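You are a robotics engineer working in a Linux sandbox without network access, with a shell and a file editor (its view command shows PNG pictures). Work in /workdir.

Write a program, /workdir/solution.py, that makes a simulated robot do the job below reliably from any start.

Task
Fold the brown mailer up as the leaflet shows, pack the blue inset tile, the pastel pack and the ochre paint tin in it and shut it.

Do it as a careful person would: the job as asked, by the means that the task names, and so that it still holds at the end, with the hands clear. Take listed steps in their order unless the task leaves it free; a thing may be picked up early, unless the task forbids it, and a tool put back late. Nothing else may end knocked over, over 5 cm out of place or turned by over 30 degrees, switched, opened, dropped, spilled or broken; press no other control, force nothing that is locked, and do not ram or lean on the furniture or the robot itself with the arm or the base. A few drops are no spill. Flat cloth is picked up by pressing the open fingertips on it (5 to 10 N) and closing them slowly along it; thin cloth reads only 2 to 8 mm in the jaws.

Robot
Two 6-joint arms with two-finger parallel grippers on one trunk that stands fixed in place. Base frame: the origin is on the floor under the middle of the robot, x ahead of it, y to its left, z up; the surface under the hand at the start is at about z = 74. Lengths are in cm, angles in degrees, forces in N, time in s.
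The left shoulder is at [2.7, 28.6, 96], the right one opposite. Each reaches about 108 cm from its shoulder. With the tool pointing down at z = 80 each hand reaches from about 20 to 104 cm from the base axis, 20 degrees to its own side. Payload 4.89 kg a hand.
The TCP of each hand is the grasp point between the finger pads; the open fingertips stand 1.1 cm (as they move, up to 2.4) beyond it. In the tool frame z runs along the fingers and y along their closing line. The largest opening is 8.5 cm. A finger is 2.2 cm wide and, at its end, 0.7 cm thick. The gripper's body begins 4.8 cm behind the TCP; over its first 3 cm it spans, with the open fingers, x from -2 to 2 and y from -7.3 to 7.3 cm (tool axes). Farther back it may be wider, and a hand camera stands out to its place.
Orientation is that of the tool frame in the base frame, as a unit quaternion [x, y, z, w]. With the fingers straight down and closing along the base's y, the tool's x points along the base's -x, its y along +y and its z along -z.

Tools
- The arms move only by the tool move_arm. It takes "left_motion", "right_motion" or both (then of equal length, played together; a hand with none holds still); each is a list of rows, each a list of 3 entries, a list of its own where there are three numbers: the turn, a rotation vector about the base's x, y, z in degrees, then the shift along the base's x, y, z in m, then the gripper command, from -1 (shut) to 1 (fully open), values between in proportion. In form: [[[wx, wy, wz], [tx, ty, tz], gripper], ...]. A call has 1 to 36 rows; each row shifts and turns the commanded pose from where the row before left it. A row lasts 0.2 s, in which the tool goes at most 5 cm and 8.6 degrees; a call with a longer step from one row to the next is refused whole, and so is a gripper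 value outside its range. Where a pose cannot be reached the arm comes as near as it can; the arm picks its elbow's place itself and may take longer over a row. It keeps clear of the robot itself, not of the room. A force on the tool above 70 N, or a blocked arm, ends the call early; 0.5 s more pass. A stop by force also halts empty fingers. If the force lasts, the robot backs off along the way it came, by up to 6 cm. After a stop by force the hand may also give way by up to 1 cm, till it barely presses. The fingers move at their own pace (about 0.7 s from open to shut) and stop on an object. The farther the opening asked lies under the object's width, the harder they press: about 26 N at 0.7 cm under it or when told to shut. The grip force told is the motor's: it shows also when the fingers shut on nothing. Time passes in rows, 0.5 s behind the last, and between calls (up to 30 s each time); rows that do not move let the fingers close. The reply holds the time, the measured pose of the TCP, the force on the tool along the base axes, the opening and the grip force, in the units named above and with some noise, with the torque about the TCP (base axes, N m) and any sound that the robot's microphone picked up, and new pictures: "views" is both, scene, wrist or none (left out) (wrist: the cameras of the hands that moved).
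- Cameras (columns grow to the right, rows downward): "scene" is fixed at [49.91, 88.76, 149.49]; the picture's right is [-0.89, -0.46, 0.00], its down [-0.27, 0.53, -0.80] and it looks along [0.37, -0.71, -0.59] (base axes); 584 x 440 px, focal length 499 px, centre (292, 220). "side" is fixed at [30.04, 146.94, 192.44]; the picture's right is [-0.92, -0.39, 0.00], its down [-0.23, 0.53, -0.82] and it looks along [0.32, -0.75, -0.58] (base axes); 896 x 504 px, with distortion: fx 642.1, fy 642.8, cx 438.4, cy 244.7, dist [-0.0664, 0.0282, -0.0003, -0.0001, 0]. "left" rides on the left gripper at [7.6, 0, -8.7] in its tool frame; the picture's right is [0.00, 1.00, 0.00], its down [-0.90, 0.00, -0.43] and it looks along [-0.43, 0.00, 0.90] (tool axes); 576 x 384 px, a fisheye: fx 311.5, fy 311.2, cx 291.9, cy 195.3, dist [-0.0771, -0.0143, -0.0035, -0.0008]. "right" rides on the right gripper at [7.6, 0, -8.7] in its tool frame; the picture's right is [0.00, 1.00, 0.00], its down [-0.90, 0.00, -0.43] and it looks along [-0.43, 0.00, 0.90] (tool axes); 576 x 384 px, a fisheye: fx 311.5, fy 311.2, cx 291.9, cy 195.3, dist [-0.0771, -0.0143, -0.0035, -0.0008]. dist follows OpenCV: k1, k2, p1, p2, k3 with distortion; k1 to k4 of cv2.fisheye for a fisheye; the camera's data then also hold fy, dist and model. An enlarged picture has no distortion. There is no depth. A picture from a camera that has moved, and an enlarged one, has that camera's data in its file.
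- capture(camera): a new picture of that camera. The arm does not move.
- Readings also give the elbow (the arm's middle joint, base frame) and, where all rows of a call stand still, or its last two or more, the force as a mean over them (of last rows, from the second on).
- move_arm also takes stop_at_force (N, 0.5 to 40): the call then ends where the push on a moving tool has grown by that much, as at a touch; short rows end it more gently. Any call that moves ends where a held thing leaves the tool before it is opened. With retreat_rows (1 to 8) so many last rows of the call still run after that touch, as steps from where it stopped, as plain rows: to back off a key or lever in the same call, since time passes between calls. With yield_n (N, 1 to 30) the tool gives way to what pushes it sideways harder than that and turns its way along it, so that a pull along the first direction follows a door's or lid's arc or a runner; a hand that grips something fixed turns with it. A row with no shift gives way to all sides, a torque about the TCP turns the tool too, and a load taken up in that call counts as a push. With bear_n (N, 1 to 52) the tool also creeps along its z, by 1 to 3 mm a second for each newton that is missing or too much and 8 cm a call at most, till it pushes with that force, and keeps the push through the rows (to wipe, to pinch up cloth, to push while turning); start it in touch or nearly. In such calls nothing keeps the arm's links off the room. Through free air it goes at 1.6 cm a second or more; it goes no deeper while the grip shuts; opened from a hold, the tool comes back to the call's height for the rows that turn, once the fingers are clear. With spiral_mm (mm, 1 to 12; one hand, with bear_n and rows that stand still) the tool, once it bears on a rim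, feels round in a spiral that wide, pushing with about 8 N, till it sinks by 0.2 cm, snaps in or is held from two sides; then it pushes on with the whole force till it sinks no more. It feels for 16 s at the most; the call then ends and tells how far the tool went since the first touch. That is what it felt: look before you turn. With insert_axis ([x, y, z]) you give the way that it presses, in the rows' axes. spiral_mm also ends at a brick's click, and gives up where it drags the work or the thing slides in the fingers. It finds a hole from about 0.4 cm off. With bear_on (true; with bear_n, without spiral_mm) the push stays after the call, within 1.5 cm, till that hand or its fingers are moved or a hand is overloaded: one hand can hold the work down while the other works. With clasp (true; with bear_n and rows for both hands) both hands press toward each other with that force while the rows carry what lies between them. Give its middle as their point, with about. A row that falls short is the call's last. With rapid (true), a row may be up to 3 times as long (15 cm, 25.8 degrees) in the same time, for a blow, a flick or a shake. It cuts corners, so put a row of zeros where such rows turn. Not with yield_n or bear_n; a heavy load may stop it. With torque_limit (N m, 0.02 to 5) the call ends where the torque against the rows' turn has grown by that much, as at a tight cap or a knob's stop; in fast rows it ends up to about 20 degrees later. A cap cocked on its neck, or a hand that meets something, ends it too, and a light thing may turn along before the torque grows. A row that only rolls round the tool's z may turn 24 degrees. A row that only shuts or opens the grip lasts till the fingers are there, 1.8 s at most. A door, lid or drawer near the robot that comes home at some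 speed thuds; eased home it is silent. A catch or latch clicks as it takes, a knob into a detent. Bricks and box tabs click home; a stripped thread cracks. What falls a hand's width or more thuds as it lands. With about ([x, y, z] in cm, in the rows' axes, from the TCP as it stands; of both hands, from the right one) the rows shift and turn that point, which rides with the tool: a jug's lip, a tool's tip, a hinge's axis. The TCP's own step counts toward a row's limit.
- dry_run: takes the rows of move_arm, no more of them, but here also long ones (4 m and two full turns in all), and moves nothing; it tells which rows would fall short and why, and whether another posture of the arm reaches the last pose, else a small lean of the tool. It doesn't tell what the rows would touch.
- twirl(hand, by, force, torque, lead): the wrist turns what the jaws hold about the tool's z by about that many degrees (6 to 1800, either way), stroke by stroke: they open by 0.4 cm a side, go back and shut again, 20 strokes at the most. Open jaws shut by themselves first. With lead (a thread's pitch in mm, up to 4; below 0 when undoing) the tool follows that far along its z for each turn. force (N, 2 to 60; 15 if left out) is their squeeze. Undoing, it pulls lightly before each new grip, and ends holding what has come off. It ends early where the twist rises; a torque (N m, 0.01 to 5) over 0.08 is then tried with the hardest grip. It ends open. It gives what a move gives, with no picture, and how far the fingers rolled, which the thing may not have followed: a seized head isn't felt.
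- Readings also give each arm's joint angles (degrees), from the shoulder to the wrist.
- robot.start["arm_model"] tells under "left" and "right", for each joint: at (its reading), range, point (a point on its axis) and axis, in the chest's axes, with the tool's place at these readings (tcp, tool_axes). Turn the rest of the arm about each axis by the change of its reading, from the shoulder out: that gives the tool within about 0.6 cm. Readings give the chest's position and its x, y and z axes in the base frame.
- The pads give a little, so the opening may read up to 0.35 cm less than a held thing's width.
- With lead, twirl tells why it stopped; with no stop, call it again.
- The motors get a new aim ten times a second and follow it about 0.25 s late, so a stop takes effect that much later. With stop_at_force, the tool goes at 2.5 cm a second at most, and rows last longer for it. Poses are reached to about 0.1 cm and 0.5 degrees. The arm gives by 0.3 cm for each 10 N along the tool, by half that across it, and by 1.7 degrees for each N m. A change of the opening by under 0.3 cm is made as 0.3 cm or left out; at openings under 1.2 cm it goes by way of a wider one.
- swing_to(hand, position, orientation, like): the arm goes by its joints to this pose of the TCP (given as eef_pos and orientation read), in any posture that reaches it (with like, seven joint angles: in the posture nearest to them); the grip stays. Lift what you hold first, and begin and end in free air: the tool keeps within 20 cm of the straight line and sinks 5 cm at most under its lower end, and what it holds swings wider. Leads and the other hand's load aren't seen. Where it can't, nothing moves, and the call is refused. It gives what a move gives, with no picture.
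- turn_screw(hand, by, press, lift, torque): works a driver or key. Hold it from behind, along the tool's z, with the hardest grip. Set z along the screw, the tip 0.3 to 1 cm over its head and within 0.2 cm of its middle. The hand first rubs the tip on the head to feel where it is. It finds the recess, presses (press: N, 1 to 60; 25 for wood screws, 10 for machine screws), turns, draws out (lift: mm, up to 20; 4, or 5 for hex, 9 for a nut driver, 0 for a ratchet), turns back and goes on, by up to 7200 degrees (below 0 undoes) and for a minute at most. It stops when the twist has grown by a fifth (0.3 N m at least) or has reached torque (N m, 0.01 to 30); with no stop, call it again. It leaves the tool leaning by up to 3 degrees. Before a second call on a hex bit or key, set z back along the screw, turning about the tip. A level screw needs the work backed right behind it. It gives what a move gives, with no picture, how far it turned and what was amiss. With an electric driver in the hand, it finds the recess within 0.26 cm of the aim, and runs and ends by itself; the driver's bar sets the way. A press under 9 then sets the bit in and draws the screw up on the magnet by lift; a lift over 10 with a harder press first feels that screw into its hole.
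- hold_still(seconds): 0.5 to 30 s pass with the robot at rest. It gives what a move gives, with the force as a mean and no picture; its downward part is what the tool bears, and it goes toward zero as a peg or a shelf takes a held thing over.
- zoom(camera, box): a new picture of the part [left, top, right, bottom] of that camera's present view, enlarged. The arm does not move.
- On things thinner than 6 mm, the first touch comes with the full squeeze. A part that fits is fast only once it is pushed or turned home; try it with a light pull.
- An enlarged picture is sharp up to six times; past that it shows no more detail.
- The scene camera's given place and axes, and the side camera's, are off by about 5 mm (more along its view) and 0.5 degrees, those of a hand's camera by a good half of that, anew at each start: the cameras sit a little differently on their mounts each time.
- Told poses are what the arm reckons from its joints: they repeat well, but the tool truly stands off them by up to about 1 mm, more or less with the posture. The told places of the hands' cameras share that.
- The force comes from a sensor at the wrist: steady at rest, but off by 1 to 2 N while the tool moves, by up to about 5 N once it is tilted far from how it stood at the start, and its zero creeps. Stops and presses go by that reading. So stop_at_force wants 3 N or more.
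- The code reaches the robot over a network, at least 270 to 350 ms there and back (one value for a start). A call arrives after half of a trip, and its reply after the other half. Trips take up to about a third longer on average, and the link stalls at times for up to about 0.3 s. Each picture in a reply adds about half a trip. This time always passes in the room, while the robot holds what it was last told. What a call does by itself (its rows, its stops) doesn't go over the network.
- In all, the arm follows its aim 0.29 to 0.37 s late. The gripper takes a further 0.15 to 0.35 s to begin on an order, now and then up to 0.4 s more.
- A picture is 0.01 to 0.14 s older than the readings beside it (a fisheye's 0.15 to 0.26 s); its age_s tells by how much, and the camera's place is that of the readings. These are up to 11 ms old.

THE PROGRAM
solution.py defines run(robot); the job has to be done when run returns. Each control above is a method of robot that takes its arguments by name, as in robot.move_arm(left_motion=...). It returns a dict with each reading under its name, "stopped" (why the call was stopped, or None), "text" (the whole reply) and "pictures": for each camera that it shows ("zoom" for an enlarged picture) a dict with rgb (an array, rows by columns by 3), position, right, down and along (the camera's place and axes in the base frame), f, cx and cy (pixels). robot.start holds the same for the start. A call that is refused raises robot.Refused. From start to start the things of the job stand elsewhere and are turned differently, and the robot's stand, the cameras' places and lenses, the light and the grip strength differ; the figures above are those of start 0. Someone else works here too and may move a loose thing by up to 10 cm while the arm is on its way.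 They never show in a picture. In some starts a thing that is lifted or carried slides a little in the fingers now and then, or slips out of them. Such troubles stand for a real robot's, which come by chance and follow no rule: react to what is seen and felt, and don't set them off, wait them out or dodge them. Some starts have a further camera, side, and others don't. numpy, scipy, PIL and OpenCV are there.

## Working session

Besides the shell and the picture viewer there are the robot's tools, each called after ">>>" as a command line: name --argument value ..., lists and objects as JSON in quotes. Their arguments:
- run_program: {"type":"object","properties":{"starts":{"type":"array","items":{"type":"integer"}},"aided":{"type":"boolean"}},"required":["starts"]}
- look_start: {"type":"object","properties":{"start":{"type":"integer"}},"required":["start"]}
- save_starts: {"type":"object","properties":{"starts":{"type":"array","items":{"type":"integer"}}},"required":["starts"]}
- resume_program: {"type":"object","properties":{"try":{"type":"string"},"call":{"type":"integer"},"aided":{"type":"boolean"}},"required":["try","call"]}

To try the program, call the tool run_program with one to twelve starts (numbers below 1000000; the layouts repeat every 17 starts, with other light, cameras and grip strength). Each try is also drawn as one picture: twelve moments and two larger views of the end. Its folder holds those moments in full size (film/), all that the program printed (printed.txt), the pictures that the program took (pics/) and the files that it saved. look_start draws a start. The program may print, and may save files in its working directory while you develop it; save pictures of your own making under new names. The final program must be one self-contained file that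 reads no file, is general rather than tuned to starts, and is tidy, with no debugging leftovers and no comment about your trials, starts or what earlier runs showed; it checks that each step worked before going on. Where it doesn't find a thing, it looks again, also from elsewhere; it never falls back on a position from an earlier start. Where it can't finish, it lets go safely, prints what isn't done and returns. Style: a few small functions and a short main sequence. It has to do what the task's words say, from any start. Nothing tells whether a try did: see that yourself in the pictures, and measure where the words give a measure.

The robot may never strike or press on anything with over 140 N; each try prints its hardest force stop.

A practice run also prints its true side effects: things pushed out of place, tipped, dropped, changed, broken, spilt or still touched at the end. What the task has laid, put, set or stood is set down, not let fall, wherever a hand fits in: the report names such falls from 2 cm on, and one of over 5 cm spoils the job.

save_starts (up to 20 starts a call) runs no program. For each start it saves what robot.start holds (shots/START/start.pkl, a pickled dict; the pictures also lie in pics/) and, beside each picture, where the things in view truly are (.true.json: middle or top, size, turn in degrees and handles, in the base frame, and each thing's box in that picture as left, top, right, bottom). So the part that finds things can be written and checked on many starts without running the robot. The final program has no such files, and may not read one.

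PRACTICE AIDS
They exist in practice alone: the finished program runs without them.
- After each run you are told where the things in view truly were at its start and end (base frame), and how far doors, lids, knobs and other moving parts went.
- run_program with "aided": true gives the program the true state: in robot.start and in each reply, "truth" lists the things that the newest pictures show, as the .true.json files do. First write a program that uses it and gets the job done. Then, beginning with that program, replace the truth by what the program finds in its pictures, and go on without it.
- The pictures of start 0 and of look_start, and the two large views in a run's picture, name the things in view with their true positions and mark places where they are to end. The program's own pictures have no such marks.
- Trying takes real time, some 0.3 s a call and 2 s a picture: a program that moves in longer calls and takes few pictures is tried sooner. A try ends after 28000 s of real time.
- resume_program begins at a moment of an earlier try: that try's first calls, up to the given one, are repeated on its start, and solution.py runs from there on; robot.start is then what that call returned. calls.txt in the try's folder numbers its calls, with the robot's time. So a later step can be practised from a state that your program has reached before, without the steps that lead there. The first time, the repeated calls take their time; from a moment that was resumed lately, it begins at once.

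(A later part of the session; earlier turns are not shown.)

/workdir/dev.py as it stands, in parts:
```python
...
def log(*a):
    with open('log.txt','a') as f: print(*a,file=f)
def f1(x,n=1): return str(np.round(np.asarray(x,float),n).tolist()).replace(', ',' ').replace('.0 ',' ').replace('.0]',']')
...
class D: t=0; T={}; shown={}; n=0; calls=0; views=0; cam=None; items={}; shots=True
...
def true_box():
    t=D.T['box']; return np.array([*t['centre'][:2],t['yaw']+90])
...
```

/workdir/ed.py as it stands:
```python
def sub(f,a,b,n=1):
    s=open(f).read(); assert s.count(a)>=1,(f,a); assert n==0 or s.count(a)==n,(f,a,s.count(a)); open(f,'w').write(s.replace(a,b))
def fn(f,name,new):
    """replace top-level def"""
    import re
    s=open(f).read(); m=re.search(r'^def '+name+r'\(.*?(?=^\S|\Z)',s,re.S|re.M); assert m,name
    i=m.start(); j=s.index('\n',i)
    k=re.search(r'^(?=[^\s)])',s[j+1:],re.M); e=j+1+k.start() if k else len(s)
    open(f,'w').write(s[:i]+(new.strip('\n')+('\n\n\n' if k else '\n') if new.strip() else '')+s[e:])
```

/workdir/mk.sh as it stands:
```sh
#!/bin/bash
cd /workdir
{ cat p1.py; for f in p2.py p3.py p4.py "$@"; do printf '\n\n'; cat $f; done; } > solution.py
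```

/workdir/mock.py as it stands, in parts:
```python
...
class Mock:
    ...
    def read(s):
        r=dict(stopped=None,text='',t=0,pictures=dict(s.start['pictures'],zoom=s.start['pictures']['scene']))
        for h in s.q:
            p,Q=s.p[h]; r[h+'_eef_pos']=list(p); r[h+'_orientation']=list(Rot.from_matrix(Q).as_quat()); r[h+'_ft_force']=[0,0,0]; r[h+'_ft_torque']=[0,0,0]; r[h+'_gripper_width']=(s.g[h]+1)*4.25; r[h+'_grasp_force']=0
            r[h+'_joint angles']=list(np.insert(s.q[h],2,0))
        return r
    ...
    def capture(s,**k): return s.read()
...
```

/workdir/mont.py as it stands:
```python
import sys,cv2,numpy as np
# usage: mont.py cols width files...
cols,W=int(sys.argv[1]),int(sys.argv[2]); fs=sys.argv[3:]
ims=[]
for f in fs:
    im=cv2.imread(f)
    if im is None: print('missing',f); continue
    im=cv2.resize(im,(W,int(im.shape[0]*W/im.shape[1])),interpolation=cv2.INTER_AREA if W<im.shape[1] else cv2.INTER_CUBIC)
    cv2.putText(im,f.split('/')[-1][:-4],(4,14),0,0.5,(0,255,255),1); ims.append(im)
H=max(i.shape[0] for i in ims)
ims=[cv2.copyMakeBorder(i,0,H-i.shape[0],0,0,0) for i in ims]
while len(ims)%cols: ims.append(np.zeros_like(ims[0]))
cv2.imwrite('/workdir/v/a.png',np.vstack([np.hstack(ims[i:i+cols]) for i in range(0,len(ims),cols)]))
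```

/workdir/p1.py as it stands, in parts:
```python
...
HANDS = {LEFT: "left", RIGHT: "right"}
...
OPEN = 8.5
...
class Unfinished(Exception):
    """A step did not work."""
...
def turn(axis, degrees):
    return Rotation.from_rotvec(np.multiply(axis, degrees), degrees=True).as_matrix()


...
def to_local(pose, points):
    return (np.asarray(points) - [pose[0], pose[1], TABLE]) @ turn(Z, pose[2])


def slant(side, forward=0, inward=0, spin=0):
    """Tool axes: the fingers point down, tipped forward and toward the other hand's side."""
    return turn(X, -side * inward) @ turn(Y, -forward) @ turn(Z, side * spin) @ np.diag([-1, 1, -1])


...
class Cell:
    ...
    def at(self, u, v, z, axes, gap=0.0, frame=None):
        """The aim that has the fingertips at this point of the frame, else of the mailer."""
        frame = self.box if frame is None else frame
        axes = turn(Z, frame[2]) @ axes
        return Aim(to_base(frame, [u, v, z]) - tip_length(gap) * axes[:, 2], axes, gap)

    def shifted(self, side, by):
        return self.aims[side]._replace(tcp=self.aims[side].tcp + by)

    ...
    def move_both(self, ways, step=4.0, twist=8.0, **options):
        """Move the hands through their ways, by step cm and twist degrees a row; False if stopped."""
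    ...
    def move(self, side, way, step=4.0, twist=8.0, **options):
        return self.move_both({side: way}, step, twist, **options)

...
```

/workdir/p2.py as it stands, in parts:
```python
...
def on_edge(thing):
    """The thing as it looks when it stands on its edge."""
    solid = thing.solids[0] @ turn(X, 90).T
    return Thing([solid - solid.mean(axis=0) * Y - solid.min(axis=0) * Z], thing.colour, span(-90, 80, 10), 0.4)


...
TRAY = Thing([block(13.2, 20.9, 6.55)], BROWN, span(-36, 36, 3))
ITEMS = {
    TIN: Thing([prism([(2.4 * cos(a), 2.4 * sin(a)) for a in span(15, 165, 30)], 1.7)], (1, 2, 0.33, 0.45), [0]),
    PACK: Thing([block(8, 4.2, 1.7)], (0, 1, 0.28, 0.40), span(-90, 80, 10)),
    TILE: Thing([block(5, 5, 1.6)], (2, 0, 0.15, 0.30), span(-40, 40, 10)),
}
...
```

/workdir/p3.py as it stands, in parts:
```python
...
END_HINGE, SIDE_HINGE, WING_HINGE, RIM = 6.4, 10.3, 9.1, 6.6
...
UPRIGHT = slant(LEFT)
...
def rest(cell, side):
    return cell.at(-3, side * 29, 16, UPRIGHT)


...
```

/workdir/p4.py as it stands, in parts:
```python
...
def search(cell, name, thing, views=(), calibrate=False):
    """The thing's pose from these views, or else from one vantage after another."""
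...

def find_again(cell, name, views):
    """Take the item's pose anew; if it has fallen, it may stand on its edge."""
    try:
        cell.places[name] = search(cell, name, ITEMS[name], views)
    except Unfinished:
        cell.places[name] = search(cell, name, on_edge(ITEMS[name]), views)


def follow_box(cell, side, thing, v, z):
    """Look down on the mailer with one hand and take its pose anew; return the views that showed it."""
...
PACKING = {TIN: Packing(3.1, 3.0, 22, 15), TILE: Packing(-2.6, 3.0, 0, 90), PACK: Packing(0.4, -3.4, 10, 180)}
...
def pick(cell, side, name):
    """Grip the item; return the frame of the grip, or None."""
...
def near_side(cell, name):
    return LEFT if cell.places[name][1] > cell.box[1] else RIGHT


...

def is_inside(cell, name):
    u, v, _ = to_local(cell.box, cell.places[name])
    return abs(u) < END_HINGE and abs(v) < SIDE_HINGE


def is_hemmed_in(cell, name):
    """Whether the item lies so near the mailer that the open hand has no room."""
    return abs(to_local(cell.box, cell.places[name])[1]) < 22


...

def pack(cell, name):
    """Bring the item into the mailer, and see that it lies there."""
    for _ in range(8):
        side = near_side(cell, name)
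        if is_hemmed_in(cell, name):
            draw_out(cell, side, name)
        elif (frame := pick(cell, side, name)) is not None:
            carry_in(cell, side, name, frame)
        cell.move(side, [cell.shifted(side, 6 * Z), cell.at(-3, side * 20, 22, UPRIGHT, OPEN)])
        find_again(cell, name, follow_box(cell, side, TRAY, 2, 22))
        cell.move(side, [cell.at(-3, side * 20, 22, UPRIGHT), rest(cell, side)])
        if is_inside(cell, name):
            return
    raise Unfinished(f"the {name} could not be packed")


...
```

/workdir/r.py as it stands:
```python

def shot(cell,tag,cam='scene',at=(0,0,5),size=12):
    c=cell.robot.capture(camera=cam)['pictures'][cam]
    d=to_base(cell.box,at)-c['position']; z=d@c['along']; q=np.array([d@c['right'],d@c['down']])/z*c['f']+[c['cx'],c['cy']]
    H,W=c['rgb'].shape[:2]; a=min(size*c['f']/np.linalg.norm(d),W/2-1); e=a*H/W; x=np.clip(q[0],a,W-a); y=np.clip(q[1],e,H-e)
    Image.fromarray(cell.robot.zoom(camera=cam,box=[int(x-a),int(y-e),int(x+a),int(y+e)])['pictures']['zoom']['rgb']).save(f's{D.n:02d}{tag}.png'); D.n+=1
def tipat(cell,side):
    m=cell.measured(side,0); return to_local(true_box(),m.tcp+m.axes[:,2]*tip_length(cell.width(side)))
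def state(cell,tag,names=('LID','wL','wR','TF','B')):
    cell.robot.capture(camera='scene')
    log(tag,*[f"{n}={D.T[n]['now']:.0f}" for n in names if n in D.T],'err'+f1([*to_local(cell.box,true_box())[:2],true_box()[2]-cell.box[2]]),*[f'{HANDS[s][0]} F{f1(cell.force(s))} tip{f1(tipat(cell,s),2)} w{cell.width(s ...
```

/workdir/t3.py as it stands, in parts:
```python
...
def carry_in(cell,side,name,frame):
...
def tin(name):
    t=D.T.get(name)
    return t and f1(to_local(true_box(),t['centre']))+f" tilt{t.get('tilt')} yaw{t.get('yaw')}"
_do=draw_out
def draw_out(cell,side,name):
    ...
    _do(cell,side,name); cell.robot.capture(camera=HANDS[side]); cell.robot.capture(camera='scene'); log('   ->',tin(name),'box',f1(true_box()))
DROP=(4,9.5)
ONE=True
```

>>> run_program --starts '[1,4,7,9,11,14]' --aided true

```text
start 1: the program ran to its end; ended at 814 s after 316 calls; force stops 0; side effects: order pastels was dropped, not set down; pastel pack was let fall 7 cm into its place; picture: runs/062_start1/film.png
truly, at the start (base frame, cm): brown mailer middle [71.3, -2.1, 74.1], turned -100.0 degrees; blue inset tile middle [80.7, 33.3, 74.8], turned -80.0 degrees; brown mailer inside top [71.7, -2.1, 74.3], turned -100.0 degrees; pastel pack middle [71.0, -30.7, 74.8], turned -12.0 degrees; ochre paint tin middle [91.3, -25.0, 74.8], turned -102.0 degrees; brown mailer left front ear middle [64.1, 12.2, 74.1], turned to -0.0 degrees (shut 90.0, open 0.0); brown mailer left inner wall middle [74.7, 18.1, 74.1], turned to 0.0 degrees (shut 90.0, open 0.0); brown mailer left wall top middle [74.1, 14.7, 74.1], turned to 0.0 degrees (shut 90.0, open 0.0); brown mailer left outer wall middle [73.5, 11.2, 74.1], turned to 0.0 degrees (shut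 90.0, open 0.0); brown mailer right inner wall middle [67.8, -22.2, 74.1], turned to 0.0 degrees (shut 90.0, open 0.0); brown mailer front wall middle [61.9, -0.5, 74.1], turned to 0.0 degrees (shut 90.0, open 0.0); brown mailer left back ear middle [82.7, 9.0, 74.1], turned to 0.0 degrees (shut 90.0, open 0.0); brown mailer right wall top middle [68.4, -18.8, 74.1], turned to 0.0 degrees (shut 90.0, open 0.0); brown mailer right outer wall middle [69.0, -15.4, 74.1], turned to 0.0 degrees (shut 90.0, open 0.0); brown mailer right front ear middle [59.8, -13.2, 74.1], turned to -0.0 degrees (shut 90.0, open 0.0); brown mailer right back ear middle [78.4, -16.3, 74.1], turned to 0.0 degrees (shut 90.0, open 0.0)
truly, at the end (base frame, cm): brown mailer middle [67.6, -4.6, 74.1], turned -91.0 degrees; blue inset tile middle [65.0, -1.7, 75.1], turned -90.0 degrees; brown mailer inside top [68.0, -4.6, 74.3], turned -91.0 degrees; pastel pack middle [67.4, -11.5, 75.1], turned -1.0 degrees; ochre paint tin middle [70.4, -1.9, 75.1], turned -120.0 degrees; brown mailer left wall top middle [67.7, 5.4, 80.5], turned to 90.1 degrees (shut 90.0, open 0.0); brown mailer left lid wing middle [67.3, 4.5, 79.1], turned to 92.8 degrees (shut 90.0, open 0.0); brown mailer left outer wall middle [67.7, 5.7, 77.3], turned to 89.6 degrees (shut 90.0, open 0.0); brown mailer left front ear middle [64.2, 5.4, 77.2], turned to 89.9 degrees (shut 90.0, open 0.0); brown mailer left inner wall middle [67.7, 5.0, 77.3], turned to 89.3 degrees (shut 90.0, open 0.0); brown mailer left back ear middle [71.2, 5.3, 77.1], turned to 89.6 degrees (shut 90.0, open 0.0); brown mailer lid middle [67.7, -4.6, 81.4], turned to 79.8 degrees (shut 90.0, open 0.0); brown mailer tuck flap middle [61.5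, -4.6, 79.6], turned to 98.0 degrees (shut 90.0, open 0.0); brown mailer front wall middle [61.2, -4.6, 77.3], turned to 89.4 degrees (shut 90.0, open 0.0); brown mailer back wall middle [73.9, -4.7, 77.3], turned to 91.1 degrees (shut 90.0, open 0.0); brown mailer right wall top middle [67.5, -14.7, 80.5], turned to 89.9 degrees (shut 90.0, open 0.0)
truly, parts that move: brown mailer left front ear turns from 90 (shut) to 0 (open) degrees: -0 at the start, -9.9 to 163.5 on the way, 89.9 at the end; brown mailer left inner wall turns from 90 (shut) to 0 (open) degrees: 0 at the start, 0 to 109.9 on the way, 89.3 at the end; brown mailer left wall top turns from 90 (shut) to 0 (open) degrees: 0 at the start, -0.2 to 99.3 on the way, 90.1 at the end; brown mailer left outer wall turns from 90 (shut) to 0 (open) degrees: 0 at the start, 0 to 90.4 on the way, 89.6 at the end; brown mailer right inner wall turns from 90 (shut) to 0 (open) degrees: 0 at the start, 0 to 109.8 on the way, 89.2 at the end; brown mailer front wall turns from 90 (shut) to 0 (open) degrees: 0 at the start, 0 to 139.6 on the way, 89.4 at the end; brown mailer left back ear turns from 90 (shut) to 0 (open) degrees: 0 at the start, -28.4 to 147 on the way, 89.6 at the end; brown mailer right wall top turns from 90 (shut) to 0 (open) degrees: 0 at the start, -0.2 to 99.5 on the way, 89.9 at the end
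Stopped, because the lid does not stay down. Not done: shut the mailer.

start 4: the program ran to its end; ended at 635 s after 288 calls; force stops 0; side effects: order tile was dropped, not set down; blue inset tile was let fall 6 cm into its place; picture: runs/062_start4/film.png
truly, at the start (base frame, cm): brown mailer middle [72.4, -5.1, 74.1], turned -118.0 degrees; blue inset tile middle [69.0, 34.3, 74.8], turned -54.0 degrees; brown mailer inside top [72.8, -5.3, 74.3], turned -118.0 degrees; pastel pack middle [74.9, -29.6, 74.8], turned 2.0 degrees; ochre paint tin middle [78.8, -36.8, 74.8], turned -93.0 degrees; brown mailer right inner wall middle [62.8, -23.1, 74.1], turned to 0.0 degrees (shut 90.0, open 0.0); brown mailer left front ear middle [70.2, 10.7, 74.1], turned to -0.0 degrees (shut 90.0, open 0.0); brown mailer right wall top middle [64.4, -20.1, 74.1], turned to 0.0 degrees (shut 90.0, open 0.0); brown mailer right outer wall middle [66.0, -17.0, 74.1], turned to 0.0 degrees (shut 90.0, open 0.0); brown mailer right front ear middle [58.0, -12.0, 74.1], turned to -0.0 degrees (shut 90.0, open 0.0); brown mailer front wall middle [64.0, -0.6, 74.1], turned to 0.0 degrees (shut 90.0, open 0.0); brown mailer left outer wall middle [78.8, 6.8, 74.1], turned to 0.0 degrees (shut 90.0, open 0.0); brown mailer left wall top middle [80.5, 9.9, 74.1], turned to 0.0 degrees (shut 90.0, open 0.0); brown mailer right back ear middle [74.6, -20.9, 74.1], turned to 0.0 degrees (shut 90.0, open 0.0); brown mailer left inner wall middle [82.1, 12.9, 74.1], turned to 0.0 degrees (shut 90.0, open 0.0); brown mailer right lid wing middle [83.8, -24.3, 74.1], turned to 0.0 degrees (shut 90.0, open 0.0)
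truly, at the end (base frame, cm): brown mailer middle [67.8, -3.4, 74.1], turned -91.0 degrees; blue inset tile middle [64.1, 0.3, 76.8], turned 115.0 degrees; brown mailer inside top [68.2, -3.4, 74.3], turned -91.0 degrees; pastel pack middle [67.9, -6.8, 75.1], turned -1.0 degrees; ochre paint tin middle [70.7, -0.4, 75.1], turned -108.0 degrees; brown mailer left lid wing middle [72.1, 5.6, 86.9], turned to 94.5 degrees (shut 90.0, open 0.0); brown mailer tuck flap middle [74.5, -3.5, 95.7], turned to -0.0 degrees (shut 90.0, open 0.0); brown mailer right lid wing middle [74.6, -15.0, 86.8], turned to -11.9 degrees (shut 90.0, open 0.0); brown mailer right wall top middle [67.6, -13.4, 80.5], turned to 87.8 degrees (shut 90.0, open 0.0); brown mailer left wall top middle [67.9, 6.6, 80.5], turned to 89.2 degrees (shut 90.0, open 0.0); brown mailer lid middle [74.3, -3.5, 86.7], turned to -1.3 degrees (shut 90.0, open 0.0); brown mailer right front ear middle [64.1, -13.4, 77.2], turned to 89.6 degrees (shut 90.0, open 0.0); brown mailer right inner wall middle [67.6, -13.0, 77.4], turned to 91.6 degrees (shut 90.0, open 0.0); brown mailer right outer wall middle [67.6, -13.8, 77.3], turned to 89.6 degrees (shut 90.0, open 0.0); brown mailer left front ear middle [64.3, 6.6, 77.2], turned to 89.6 degrees (shut 90.0, open 0.0); brown mailer left inner wall middle [67.9, 6.2, 77.4], turned to 90.2 degrees (shut 90.0, open 0.0)
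truly, parts that move: brown mailer right inner wall turns from 90 (shut) to 0 (open) degrees: 0 at the start, 0 to 109.5 on the way, 91.6 at the end; brown mailer left front ear turns from 90 (shut) to 0 (open) degrees: -0 at the start, -7.2 to 162.8 on the way, 89.6 at the end; brown mailer right wall top turns from 90 (shut) to 0 (open) degrees: 0 at the start, -0.2 to 99.5 on the way, 87.8 at the end; brown mailer right outer wall turns from 90 (shut) to 0 (open) degrees: 0 at the start, 0 to 90.4 on the way, 89.6 at the end; brown mailer right front ear turns from 90 (shut) to 0 (open) degrees: -0 at the start, -7.2 to 157.3 on the way, 89.6 at the end; brown mailer front wall turns from 90 (shut) to 0 (open) degrees: 0 at the start, 0 to 138.3 on the way, 89.7 at the end; brown mailer left outer wall turns from 90 (shut) to 0 (open) degrees: 0 at the start, 0 to 90.4 on the way, 89.6 at the end; brown mailer left wall top turns from 90 (shut) to 0 (open) degrees: 0 at the start, -0.2 to 99.1 on the way, 89.2 at the end
Stopped, because the left wall is not a double wall. Not done: shut the mailer.

start 7: the program ran to its end; ended at 779 s after 315 calls; force stops 0; side effects: order tin was dropped, not set down; ochre paint tin was let fall 8 cm into its place; picture: runs/062_start7/film.png
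truly, at the start (base frame, cm): brown mailer middle [73.2, -5.9, 74.1], turned -109.0 degrees; blue inset tile middle [75.3, 31.8, 74.8], turned -60.0 degrees; brown mailer inside top [73.5, -6.0, 74.3], turned -109.0 degrees; pastel pack middle [74.8, -36.9, 74.8], turned -2.0 degrees; ochre paint tin middle [94.2, -31.0, 74.8], turned -105.0 degrees; brown mailer right inner wall middle [66.4, -25.2, 74.1], turned to 0.0 degrees (shut 90.0, open 0.0); brown mailer right wall top middle [67.6, -21.9, 74.1], turned to 0.0 degrees (shut 90.0, open 0.0); brown mailer right outer wall middle [68.7, -18.6, 74.1], turned to 0.0 degrees (shut 90.0, open 0.0); brown mailer right back ear middle [77.8, -21.1, 74.1], turned to 0.0 degrees (shut 90.0, open 0.0); brown mailer right front ear middle [60.0, -14.9, 74.1], turned to -0.0 degrees (shut 90.0, open 0.0); brown mailer right lid wing middle [87.4, -23.1, 74.1], turned to 0.0 degrees (shut 90.0, open 0.0); brown mailer left front ear middle [68.5, 9.3, 74.1], turned to -0.0 degrees (shut 90.0, open 0.0); brown mailer back wall middle [82.2, -9.1, 74.1], turned to -0.0 degrees (shut 90.0, open 0.0); brown mailer front wall middle [64.2, -2.8, 74.1], turned to 0.0 degrees (shut 90.0, open 0.0); brown mailer lid middle [91.1, -12.1, 74.1], turned to -0.0 degrees (shut 90.0, open 0.0); brown mailer left wall top middle [78.8, 10.1, 74.1], turned to 0.0 degrees (shut 90.0, open 0.0)
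truly, at the end (base frame, cm): brown mailer middle [67.9, -4.8, 74.1], turned -91.0 degrees; blue inset tile middle [65.3, -1.7, 75.1], turned -91.0 degrees; brown mailer inside top [68.3, -4.8, 74.3], turned -91.0 degrees; pastel pack middle [68.1, -8.1, 76.8], turned -1.0 degrees; ochre paint tin middle [67.5, -8.3, 75.1], turned 114.0 degrees; brown mailer right wall top middle [67.7, -14.8, 80.5], turned to 89.2 degrees (shut 90.0, open 0.0); brown mailer left wall top middle [68.0, 5.2, 80.5], turned to 88.1 degrees (shut 90.0, open 0.0); brown mailer right outer wall middle [67.7, -15.2, 77.3], turned to 89.6 degrees (shut 90.0, open 0.0); brown mailer right front ear middle [64.1, -14.8, 77.2], turned to 89.6 degrees (shut 90.0, open 0.0); brown mailer left outer wall middle [68.0, 5.5, 77.3], turned to 89.6 degrees (shut 90.0, open 0.0); brown mailer right inner wall middle [67.7, -14.5, 77.4], turned to 90.2 degrees (shut 90.0, open 0.0); brown mailer left front ear middle [64.4, 5.3, 77.2], turned to 89.6 degrees (shut 90.0, open 0.0); brown mailer right lid wing middle [67.7, -13.9, 77.9], turned to 93.1 degrees (shut 90.0, open 0.0); brown mailer left inner wall middle [68.0, 4.8, 77.4], turned to 91.2 degrees (shut 90.0, open 0.0); brown mailer right back ear middle [71.2, -14.9, 77.1], turned to 89.6 degrees (shut 90.0, open 0.0); brown mailer left lid wing middle [68.0, 4.2, 77.9], turned to 93.3 degrees (shut 90.0, open 0.0)
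truly, parts that move: brown mailer right inner wall turns from 90 (shut) to 0 (open) degrees: 0 at the start, 0 to 109.9 on the way, 90.2 at the end; brown mailer right wall top turns from 90 (shut) to 0 (open) degrees: 0 at the start, -0.2 to 99.3 on the way, 89.2 at the end; brown mailer right outer wall turns from 90 (shut) to 0 (open) degrees: 0 at the start, 0 to 90.4 on the way, 89.6 at the end; brown mailer right back ear turns from 90 (shut) to 0 (open) degrees: 0 at the start, -46 to 148.9 on the way, 89.6 at the end; brown mailer right front ear turns from 90 (shut) to 0 (open) degrees: -0 at the start, -5.5 to 157.5 on the way, 89.6 at the end; brown mailer right lid wing turns from 90 (shut) to 0 (open) degrees: 0 at the start, -29.3 to 156.7 on the way, 93.1 at the end; brown mailer left front ear turns from 90 (shut) to 0 (open) degrees: -0 at the start, -5.5 to 158.8 on the way, 89.6 at the end; brown mailer back wall turns from 90 (shut) to 0 (open) degrees: -0 at the start, -0 to 151.3 on the way, 91.1 at the end

start 9: the program ran to its end; ended at 766 s after 312 calls; force stops 0; side effects: order pastels was dropped, not set down; pastel pack was let fall 7 cm into its place; picture: runs/062_start9/film.png
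truly, at the start (base frame, cm): brown mailer middle [70.1, -1.7, 74.1], turned -106.0 degrees; blue inset tile middle [64.7, 31.7, 74.8], turned -99.0 degrees; brown mailer inside top [70.5, -1.8, 74.3], turned -106.0 degrees; pastel pack middle [69.8, -35.2, 74.8], turned -17.0 degrees; ochre paint tin middle [79.4, -31.6, 74.8], turned -100.0 degrees; brown mailer left front ear middle [64.6, 13.3, 74.1], turned to -0.0 degrees (shut 90.0, open 0.0); brown mailer left wall top middle [74.8, 14.6, 74.1], turned to 0.0 degrees (shut 90.0, open 0.0); brown mailer left outer wall middle [73.8, 11.3, 74.1], turned to 0.0 degrees (shut 90.0, open 0.0); brown mailer left inner wall middle [75.7, 17.9, 74.1], turned to 0.0 degrees (shut 90.0, open 0.0); brown mailer front wall middle [60.9, 0.9, 74.1], turned to 0.0 degrees (shut 90.0, open 0.0); brown mailer right inner wall middle [64.4, -21.3, 74.1], turned to 0.0 degrees (shut 90.0, open 0.0); brown mailer right front ear middle [57.5, -11.4, 74.1], turned to -0.0 degrees (shut 90.0, open 0.0); brown mailer right wall top middle [65.4, -18.0, 74.1], turned to 0.0 degrees (shut 90.0, open 0.0); brown mailer right outer wall middle [66.3, -14.7, 74.1], turned to 0.0 degrees (shut 90.0, open 0.0); brown mailer left back ear middle [82.7, 8.1, 74.1], turned to 0.0 degrees (shut 90.0, open 0.0); brown mailer back wall middle [79.3, -4.3, 74.1], turned to -0.0 degrees (shut 90.0, open 0.0)
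truly, at the end (base frame, cm): brown mailer middle [67.7, -4.5, 74.1], turned -90.0 degrees; blue inset tile middle [65.2, -1.4, 75.1], turned -91.0 degrees; brown mailer inside top [68.1, -4.5, 74.3], turned -90.0 degrees; pastel pack middle [67.5, -10.0, 75.1], turned 0.0 degrees; ochre paint tin middle [70.5, -1.7, 75.1], turned -112.0 degrees; brown mailer right wall top middle [67.7, -14.6, 80.5], turned to 88.1 degrees (shut 90.0, open 0.0); brown mailer left wall top middle [67.8, 5.5, 80.5], turned to 88.4 degrees (shut 90.0, open 0.0); brown mailer right outer wall middle [67.6, -14.9, 77.3], turned to 89.6 degrees (shut 90.0, open 0.0); brown mailer right front ear middle [64.1, -14.5, 77.2], turned to 89.6 degrees (shut 90.0, open 0.0); brown mailer right inner wall middle [67.7, -14.2, 77.4], turned to 91.2 degrees (shut 90.0, open 0.0); brown mailer left outer wall middle [67.8, 5.8, 77.3], turned to 89.6 degrees (shut 90.0, open 0.0); brown mailer right lid wing middle [67.6, -13.6, 77.9], turned to 94.1 degrees (shut 90.0, open 0.0); brown mailer left front ear middle [64.2, 5.5, 77.2], turned to 90.0 degrees (shut 90.0, open 0.0); brown mailer right back ear middle [71.1, -14.6, 77.1], turned to 89.6 degrees (shut 90.0, open 0.0); brown mailer left inner wall middle [67.8, 5.1, 77.4], turned to 91.0 degrees (shut 90.0, open 0.0); brown mailer left lid wing middle [67.8, 4.5, 77.9], turned to 93.4 degrees (shut 90.0, open 0.0)
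truly, parts that move: brown mailer left front ear turns from 90 (shut) to 0 (open) degrees: -0 at the start, -11.2 to 165.7 on the way, 90 at the end; brown mailer left wall top turns from 90 (shut) to 0 (open) degrees: 0 at the start, -0.2 to 99.1 on the way, 88.4 at the end; brown mailer left outer wall turns from 90 (shut) to 0 (open) degrees: 0 at the start, 0 to 90.4 on the way, 89.6 at the end; brown mailer left inner wall turns from 90 (shut) to 0 (open) degrees: 0 at the start, 0 to 109.7 on the way, 91 at the end; brown mailer front wall turns from 90 (shut) to 0 (open) degrees: 0 at the start, 0 to 140.3 on the way, 89.3 at the end; brown mailer right inner wall turns from 90 (shut) to 0 (open) degrees: 0 at the start, 0 to 109.3 on the way, 91.2 at the end; brown mailer right front ear turns from 90 (shut) to 0 (open) degrees: -0 at the start, -11.2 to 157.4 on the way, 89.6 at the end; brown mailer right wall top turns from 90 (shut) to 0 (open) degrees: 0 at the start, -0.1 to 99.5 on the way, 88.1 at the end

start 11: the program ran to its end; ended at 733 s after 279 calls; force stops 0; side effects: order pastels was dropped, not set down; pastel pack was let fall 7 cm into its place; picture: runs/062_start11/film.png
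truly, at the start (base frame, cm): brown mailer middle [72.3, -4.6, 74.1], turned -86.0 degrees; blue inset tile middle [83.7, 33.7, 74.8], turned -73.0 degrees; brown mailer inside top [72.7, -4.5, 74.3], turned -86.0 degrees; pastel pack middle [74.2, -35.4, 74.8], turned 19.0 degrees; ochre paint tin middle [85.8, -34.0, 74.8], turned -63.0 degrees; brown mailer left inner wall middle [70.9, 15.8, 74.1], turned to 0.0 degrees (shut 90.0, open 0.0); brown mailer left wall top middle [71.2, 12.4, 74.1], turned to 0.0 degrees (shut 90.0, open 0.0); brown mailer left front ear middle [62.0, 7.6, 74.1], turned to -0.0 degrees (shut 90.0, open 0.0); brown mailer left outer wall middle [71.4, 8.9, 74.1], turned to 0.0 degrees (shut 90.0, open 0.0); brown mailer right inner wall middle [73.7, -24.9, 74.1], turned to 0.0 degrees (shut 90.0, open 0.0); brown mailer left back ear middle [80.9, 8.9, 74.1], turned to 0.0 degrees (shut 90.0, open 0.0); brown mailer right wall top middle [73.5, -21.5, 74.1], turned to 0.0 degrees (shut 90.0, open 0.0); brown mailer right front ear middle [63.8, -18.0, 74.1], turned to -0.0 degrees (shut 90.0, open 0.0); brown mailer right outer wall middle [73.2, -18.0, 74.1], turned to 0.0 degrees (shut 90.0, open 0.0); brown mailer front wall middle [62.8, -5.2, 74.1], turned to 0.0 degrees (shut 90.0, open 0.0); brown mailer left lid wing middle [90.6, 8.3, 74.1], turned to 0.0 degrees (shut 90.0, open 0.0)
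truly, at the end (base frame, cm): brown mailer middle [67.4, -4.4, 74.1], turned -88.0 degrees; blue inset tile middle [64.7, -1.4, 75.1], turned -88.0 degrees; brown mailer inside top [67.8, -4.4, 74.3], turned -88.0 degrees; pastel pack middle [67.4, -8.7, 75.1], turned 2.0 degrees; ochre paint tin middle [70.2, -1.4, 75.1], turned -76.0 degrees; brown mailer right wall top middle [67.7, -14.4, 80.5], turned to 89.9 degrees (shut 90.0, open 0.0); brown mailer left wall top middle [67.1, 5.6, 80.5], turned to 88.5 degrees (shut 90.0, open 0.0); brown mailer right outer wall middle [67.7, -14.8, 77.3], turned to 89.6 degrees (shut 90.0, open 0.0); brown mailer right front ear middle [64.1, -14.5, 77.2], turned to 89.6 degrees (shut 90.0, open 0.0); brown mailer left outer wall middle [67.1, 5.9, 77.3], turned to 89.6 degrees (shut 90.0, open 0.0); brown mailer left front ear middle [63.5, 5.5, 77.2], turned to 89.6 degrees (shut 90.0, open 0.0); brown mailer right inner wall middle [67.7, -14.0, 77.4], turned to 89.5 degrees (shut 90.0, open 0.0); brown mailer right lid wing middle [67.7, -13.5, 77.9], turned to 93.1 degrees (shut 90.0, open 0.0); brown mailer left inner wall middle [67.1, 5.2, 77.4], turned to 90.9 degrees (shut 90.0, open 0.0); brown mailer left lid wing middle [67.1, 4.7, 77.9], turned to 92.9 degrees (shut 90.0, open 0.0); brown mailer right back ear middle [71.2, -14.3, 77.1], turned to 89.6 degrees (shut 90.0, open 0.0)
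truly, parts that move: brown mailer left inner wall turns from 90 (shut) to 0 (open) degrees: 0 at the start, 0 to 109.3 on the way, 90.9 at the end; brown mailer left wall top turns from 90 (shut) to 0 (open) degrees: 0 at the start, -0.1 to 99.3 on the way, 88.5 at the end; brown mailer left front ear turns from 90 (shut) to 0 (open) degrees: -0 at the start, -5 to 157 on the way, 89.6 at the end; brown mailer left outer wall turns from 90 (shut) to 0 (open) degrees: 0 at the start, 0 to 90.4 on the way, 89.6 at the end; brown mailer right inner wall turns from 90 (shut) to 0 (open) degrees: 0 at the start, 0 to 109.6 on the way, 89.5 at the end; brown mailer left back ear turns from 90 (shut) to 0 (open) degrees: 0 at the start, -28.4 to 148.2 on the way, 89.6 at the end; brown mailer right wall top turns from 90 (shut) to 0 (open) degrees: 0 at the start, -0.1 to 99.3 on the way, 89.9 at the end; brown mailer right front ear turns from 90 (shut) to 0 (open) degrees: -0 at the start, -5 to 159.4 on the way, 89.6 at the end

start 14: the program ran to its end; ended at 824 s after 327 calls; force stops 0; side effects: order tile was dropped, not set down; blue inset tile was let fall 8 cm into its place; picture: runs/062_start14/film.png
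truly, at the start (base frame, cm): brown mailer middle [72.1, -1.6, 74.1], turned -109.0 degrees; blue inset tile middle [83.0, 36.2, 74.8], turned -112.0 degrees; brown mailer inside top [72.5, -1.7, 74.3], turned -109.0 degrees; pastel pack middle [72.7, -36.7, 74.8], turned -14.0 degrees; ochre paint tin middle [95.0, -31.3, 74.8], turned -79.0 degrees; brown mailer right inner wall middle [65.3, -20.9, 74.1], turned to 0.0 degrees (shut 90.0, open 0.0); brown mailer right wall top middle [66.4, -17.6, 74.1], turned to 0.0 degrees (shut 90.0, open 0.0); brown mailer right outer wall middle [67.6, -14.4, 74.1], turned to 0.0 degrees (shut 90.0, open 0.0); brown mailer left front ear middle [67.5, 13.6, 74.1], turned to -0.0 degrees (shut 90.0, open 0.0); brown mailer right back ear middle [76.7, -16.9, 74.1], turned to 0.0 degrees (shut 90.0, open 0.0); brown mailer front wall middle [63.1, 1.5, 74.1], turned to 0.0 degrees (shut 90.0, open 0.0); brown mailer right front ear middle [58.9, -10.6, 74.1], turned to -0.0 degrees (shut 90.0, open 0.0); brown mailer right lid wing middle [86.2, -18.8, 74.1], turned to 0.0 degrees (shut 90.0, open 0.0); brown mailer left outer wall middle [76.6, 11.1, 74.1], turned to 0.0 degrees (shut 90.0, open 0.0); brown mailer left wall top middle [77.7, 14.4, 74.1], turned to 0.0 degrees (shut 90.0, open 0.0); brown mailer left inner wall middle [78.9, 17.6, 74.1], turned to 0.0 degrees (shut 90.0, open 0.0)
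truly, at the end (base frame, cm): brown mailer middle [67.8, -4.8, 74.1], turned -91.0 degrees; blue inset tile middle [65.6, 2.1, 75.1], turned -90.0 degrees; brown mailer inside top [68.2, -4.8, 74.3], turned -91.0 degrees; pastel pack middle [68.1, -8.1, 75.1], turned 0.0 degrees; ochre paint tin middle [70.9, -1.6, 75.1], turned -95.0 degrees; brown mailer left wall top middle [67.9, 5.3, 80.5], turned to 87.1 degrees (shut 90.0, open 0.0); brown mailer left lid wing middle [67.6, 4.3, 79.0], turned to 94.4 degrees (shut 90.0, open 0.0); brown mailer left outer wall middle [67.9, 5.6, 77.3], turned to 89.6 degrees (shut 90.0, open 0.0); brown mailer left front ear middle [64.4, 5.3, 77.2], turned to 89.8 degrees (shut 90.0, open 0.0); brown mailer left inner wall middle [67.9, 4.9, 77.4], turned to 92.2 degrees (shut 90.0, open 0.0); brown mailer left back ear middle [71.4, 5.2, 77.1], turned to 89.6 degrees (shut 90.0, open 0.0); brown mailer lid middle [67.9, -4.8, 81.3], turned to 80.6 degrees (shut 90.0, open 0.0); brown mailer tuck flap middle [61.7, -4.7, 79.4], turned to 97.5 degrees (shut 90.0, open 0.0); brown mailer front wall middle [61.4, -4.7, 77.3], turned to 89.4 degrees (shut 90.0, open 0.0); brown mailer back wall middle [74.2, -4.8, 77.3], turned to 91.1 degrees (shut 90.0, open 0.0); brown mailer right wall top middle [67.7, -14.8, 80.4], turned to 92.1 degrees (shut 90.0, open 0.0)
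truly, parts that move: brown mailer right inner wall turns from 90 (shut) to 0 (open) degrees: 0 at the start, 0 to 109.8 on the way, 86.7 at the end; brown mailer right wall top turns from 90 (shut) to 0 (open) degrees: 0 at the start, -0.1 to 99.5 on the way, 92.1 at the end; brown mailer right outer wall turns from 90 (shut) to 0 (open) degrees: 0 at the start, 0 to 90.4 on the way, 89.6 at the end; brown mailer left front ear turns from 90 (shut) to 0 (open) degrees: -0 at the start, -10.3 to 163.5 on the way, 89.8 at the end; brown mailer right back ear turns from 90 (shut) to 0 (open) degrees: 0 at the start, -47.9 to 150.8 on the way, 89.6 at the end; brown mailer front wall turns from 90 (shut) to 0 (open) degrees: 0 at the start, 0 to 139.8 on the way, 89.4 at the end; brown mailer right front ear turns from 90 (shut) to 0 (open) degrees: -0 at the start, -10.3 to 155.2 on the way, 89.6 at the end; brown mailer right lid wing turns from 90 (shut) to 0 (open) degrees: 0 at the start, -29.3 to 157.6 on the way, 93.7 at the end
Stopped, because the lid does not stay down. Not done: shut the mailer.
```

```bash
cd /workdir; sed -n '/DROP/,$p' runs/062_start4/log.txt | cut -c1-200; python3 mont.py 4 420 $(ls runs/062_start4/pics/*.png | tail -20 | awk 'NR%2==1 || NR>17')
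```

```text
DROP blue inset tile v 5.1 [-4.2 4.8 2.8] tilt90 yaw-169.0
226 follow_boxL  err[0 0 -0.5] tilein[-4.2 4.8 2.8]e[-5.4 -33.5]
245 pack  err[0 0 -0.5]
    !256 stopped in row 7 (right hand): the force on the tool changed by as much as was asked; the commanded pose now l
258 set_downR  err[0 0 -0.5] packin[0.2 -3.5 1.1]e[-0.2 -0.1]
261 follow_boxR  err[-0.2 0 -0.4]
262 pack  err[-0.2 0 -0.4]
265 hold_side_wallR  err[-0.2 0.2 -0.4] tinin[2.9 3.1 1.2]e[-0.4 0.2]
273 turn_wingL  wL=56 err[-0.2 0.2 -0.4]
    wL^159 w^-0.07
279 squeeze_wingL  wL=94 err[-0.2 0.1 -0.4]
FAIL hold_side_wallL the left wall is not a double wall
283 hold_side_wallL  err[-0.2 0.3 -0.4] packin[0.2 -3.4 1.2]e[-0.4 0.4] tilein[-4 5.7 3.5]e[0.2 1]
    !286 stopped in row 3 (left hand): the force on the tool changed by as much as was asked; the commanded pose now li
box [68 -4.2 -0.6] mounts [0.09 0.46 0.2 0.31 -0.12 -0.31] [-0.12 0.11 -0.18 -0.14 0.13 -0.36] t 635.3
```

View /workdir/v/a.png

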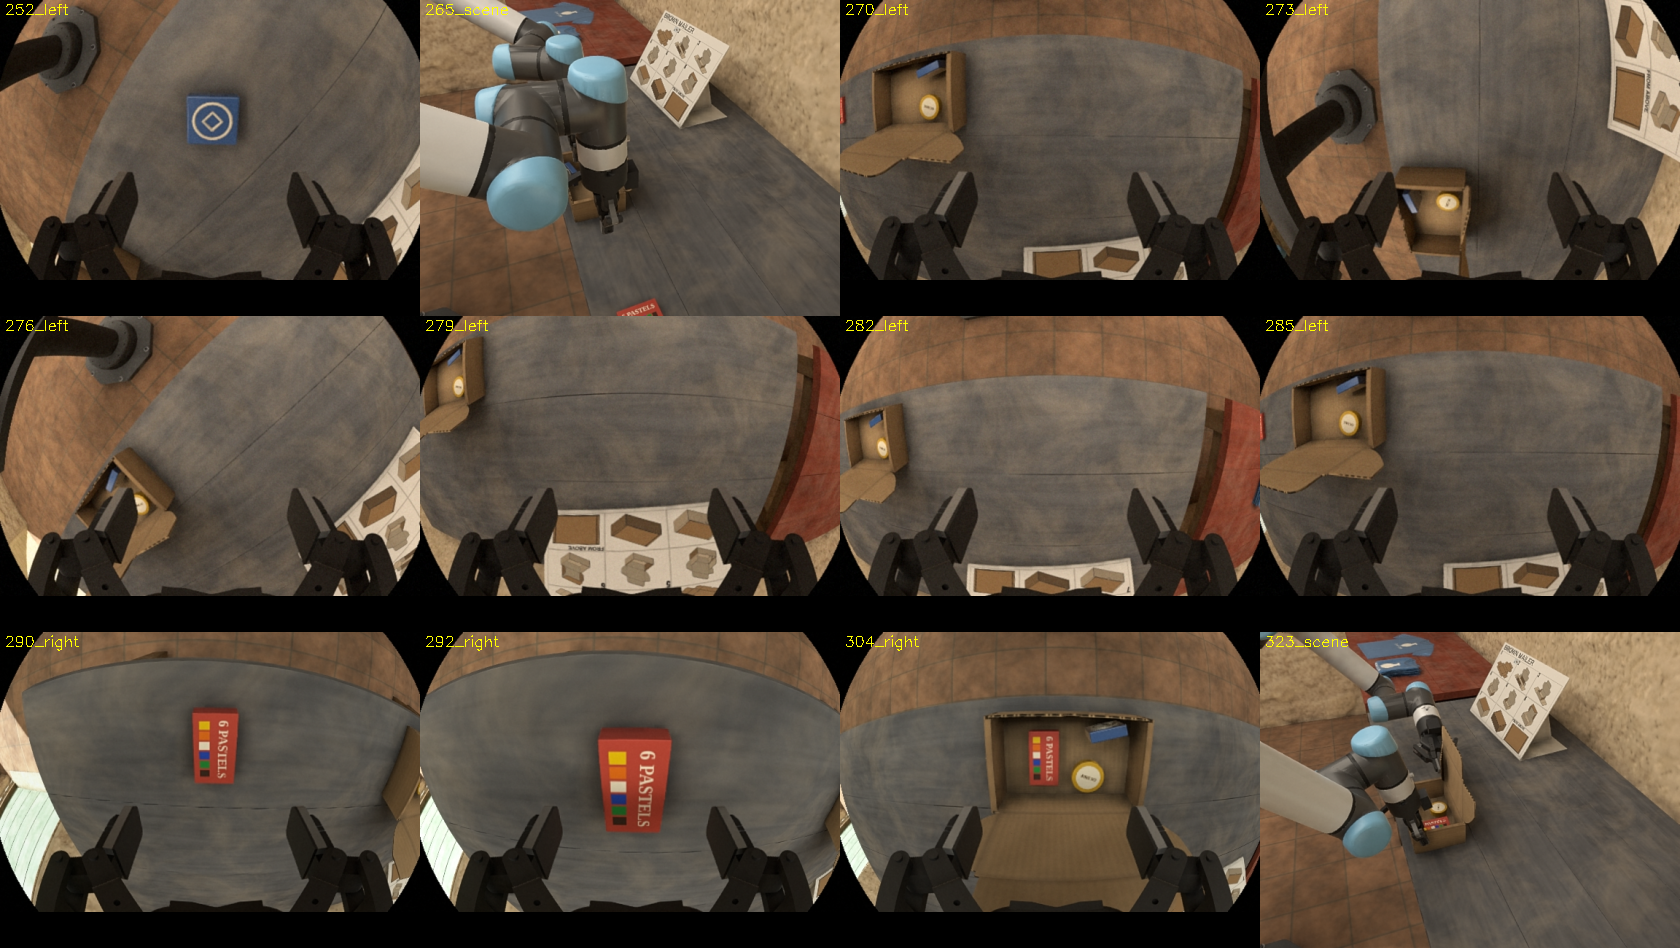

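```bash
cd /workdir && python3 - <<'E'
from ed import *
fn('p4.py','find_again','')
fn('p4.py','is_hemmed_in','')
fn('p4.py','is_inside','''def in_mailer(cell, name):
    """The item's u and v."""
    return to_local(cell.box, cell.places[name])[:2]


def is_inside(cell, name):
    return (abs(in_mailer(cell, name)) < [END_HINGE, SIDE_HINGE]).all()
''')
fn('p4.py','draw_out','''def slide(cell, side, spot, stroke, axes):
    """Press the shut fingertips on the item at this spot, and draw it along by the stroke (u, v)."""
    over = cell.at(*spot, 6.5, axes)
    cell.move(side, [over._replace(tcp=over.tcp - back * over.axes[:, 2]) for back in (8, 0)], step=2)
    if not cell.move(side, [cell.at(*spot, 1.5, axes)], step=0.5, stop_at_force=4):
        cell.move(side, [cell.shifted(side, by - 0.3 * Z) for by in (0, turn(Z, cell.box[2])[:, :2] @ stroke)], step=1)
    cell.move(side, [cell.shifted(side, -8 * over.axes[:, 2])], step=2)


def draw_out(cell, side, name):
    """Slide an item away from the mailer's wall, where the open hand has no room."""
    u, v = in_mailer(cell, name)
    slide(cell, side, (u, side * max(abs(v) - 0.8, SIDE_HINGE + 1.7)), (0, side * 25 - v), slant(side, 0, 40, -90))


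def straighten(cell, name):
    """Slide an item that lies amiss in the mailer to its place, clear of where the wings and the flap go."""
    for _ in range(3):
        side, spot = near_side(cell, name), in_mailer(cell, name)
        stroke = PACKING[name][:2] - spot
        if np.linalg.norm(stroke) < 1.3 or not is_inside(cell, name):
            return
        slide(cell, side, np.clip(spot, [-3, -6.2], [3, 6.2]), stroke, slant(side, 12))
        look_for(cell, side, name)
''')
sub('p4.py','''def slide(cell, side, spot''','''def look_for(cell, side, name):
    """Take the mailer's pose anew, and that of the item, which may have fallen on its edge."""
    cell.move(side, [cell.shifted(side, 6 * Z), cell.at(-3, side * 20, 22, UPRIGHT, OPEN)])
    views = follow_box(cell, side, TRAY, 2, 22)
    try:
        cell.places[name] = search(cell, name, ITEMS[name], views)
    except Unfinished:
        cell.places[name] = search(cell, name, on_edge(ITEMS[name]), views)
    cell.move_both({side: [cell.at(-3, side * 20, 22, UPRIGHT), rest(cell, side)], -side: [rest(cell, -side)]})


def slide(cell, side, spot''')
fn('p4.py','pack','''def pack(cell, name):
    """Bring the item into the mailer, and see that it lies there."""
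    for _ in range(8):
        side = near_side(cell, name)
        if abs(in_mailer(cell, name)[1]) < 22:
            draw_out(cell, side, name)
        elif (frame := pick(cell, side, name)) is not None:
            carry_in(cell, side, name, frame)
        look_for(cell, side, name)
        straighten(cell, name)
        if is_inside(cell, name):
            return
    raise Unfinished(f"the {name} could not be packed")
''')
E
python3 - <<'E'
s=open('/workdir/t3.py').read()
i=s.index('_do=draw_out'); j=s.index('DROP=(')
s=s[:i]+'''_do=slide
def slide(cell,side,spot,stroke,axes):
    name=D.name
    log(D.calls,'slide',name,'thinks',f1(in_mailer(cell,name)),'true',tin(name),'box',f1(true_box()))
    _do(cell,side,spot,stroke,axes); cell.robot.capture(camera=HANDS[side]); cell.robot.capture(camera='scene'); log('   ->',tin(name),'box',f1(true_box()))
_pk=pack
def pack(cell,name): D.name=name; _pk(cell,name)
'''+s[j:]
s=s.replace('ONE=True','ONE=False').replace('DROP=(4,9.5)','DROP=(4.5,9.5)')
open('/workdir/t3.py','w').write(s)
E
./mk.sh dev.py r.py t3.py; awk 'length>120' p?.py; sed -n '/^def in_mailer/,/^# ---.*the job/p' p4.py | head -120 | grep -c .
```

```text
62
```

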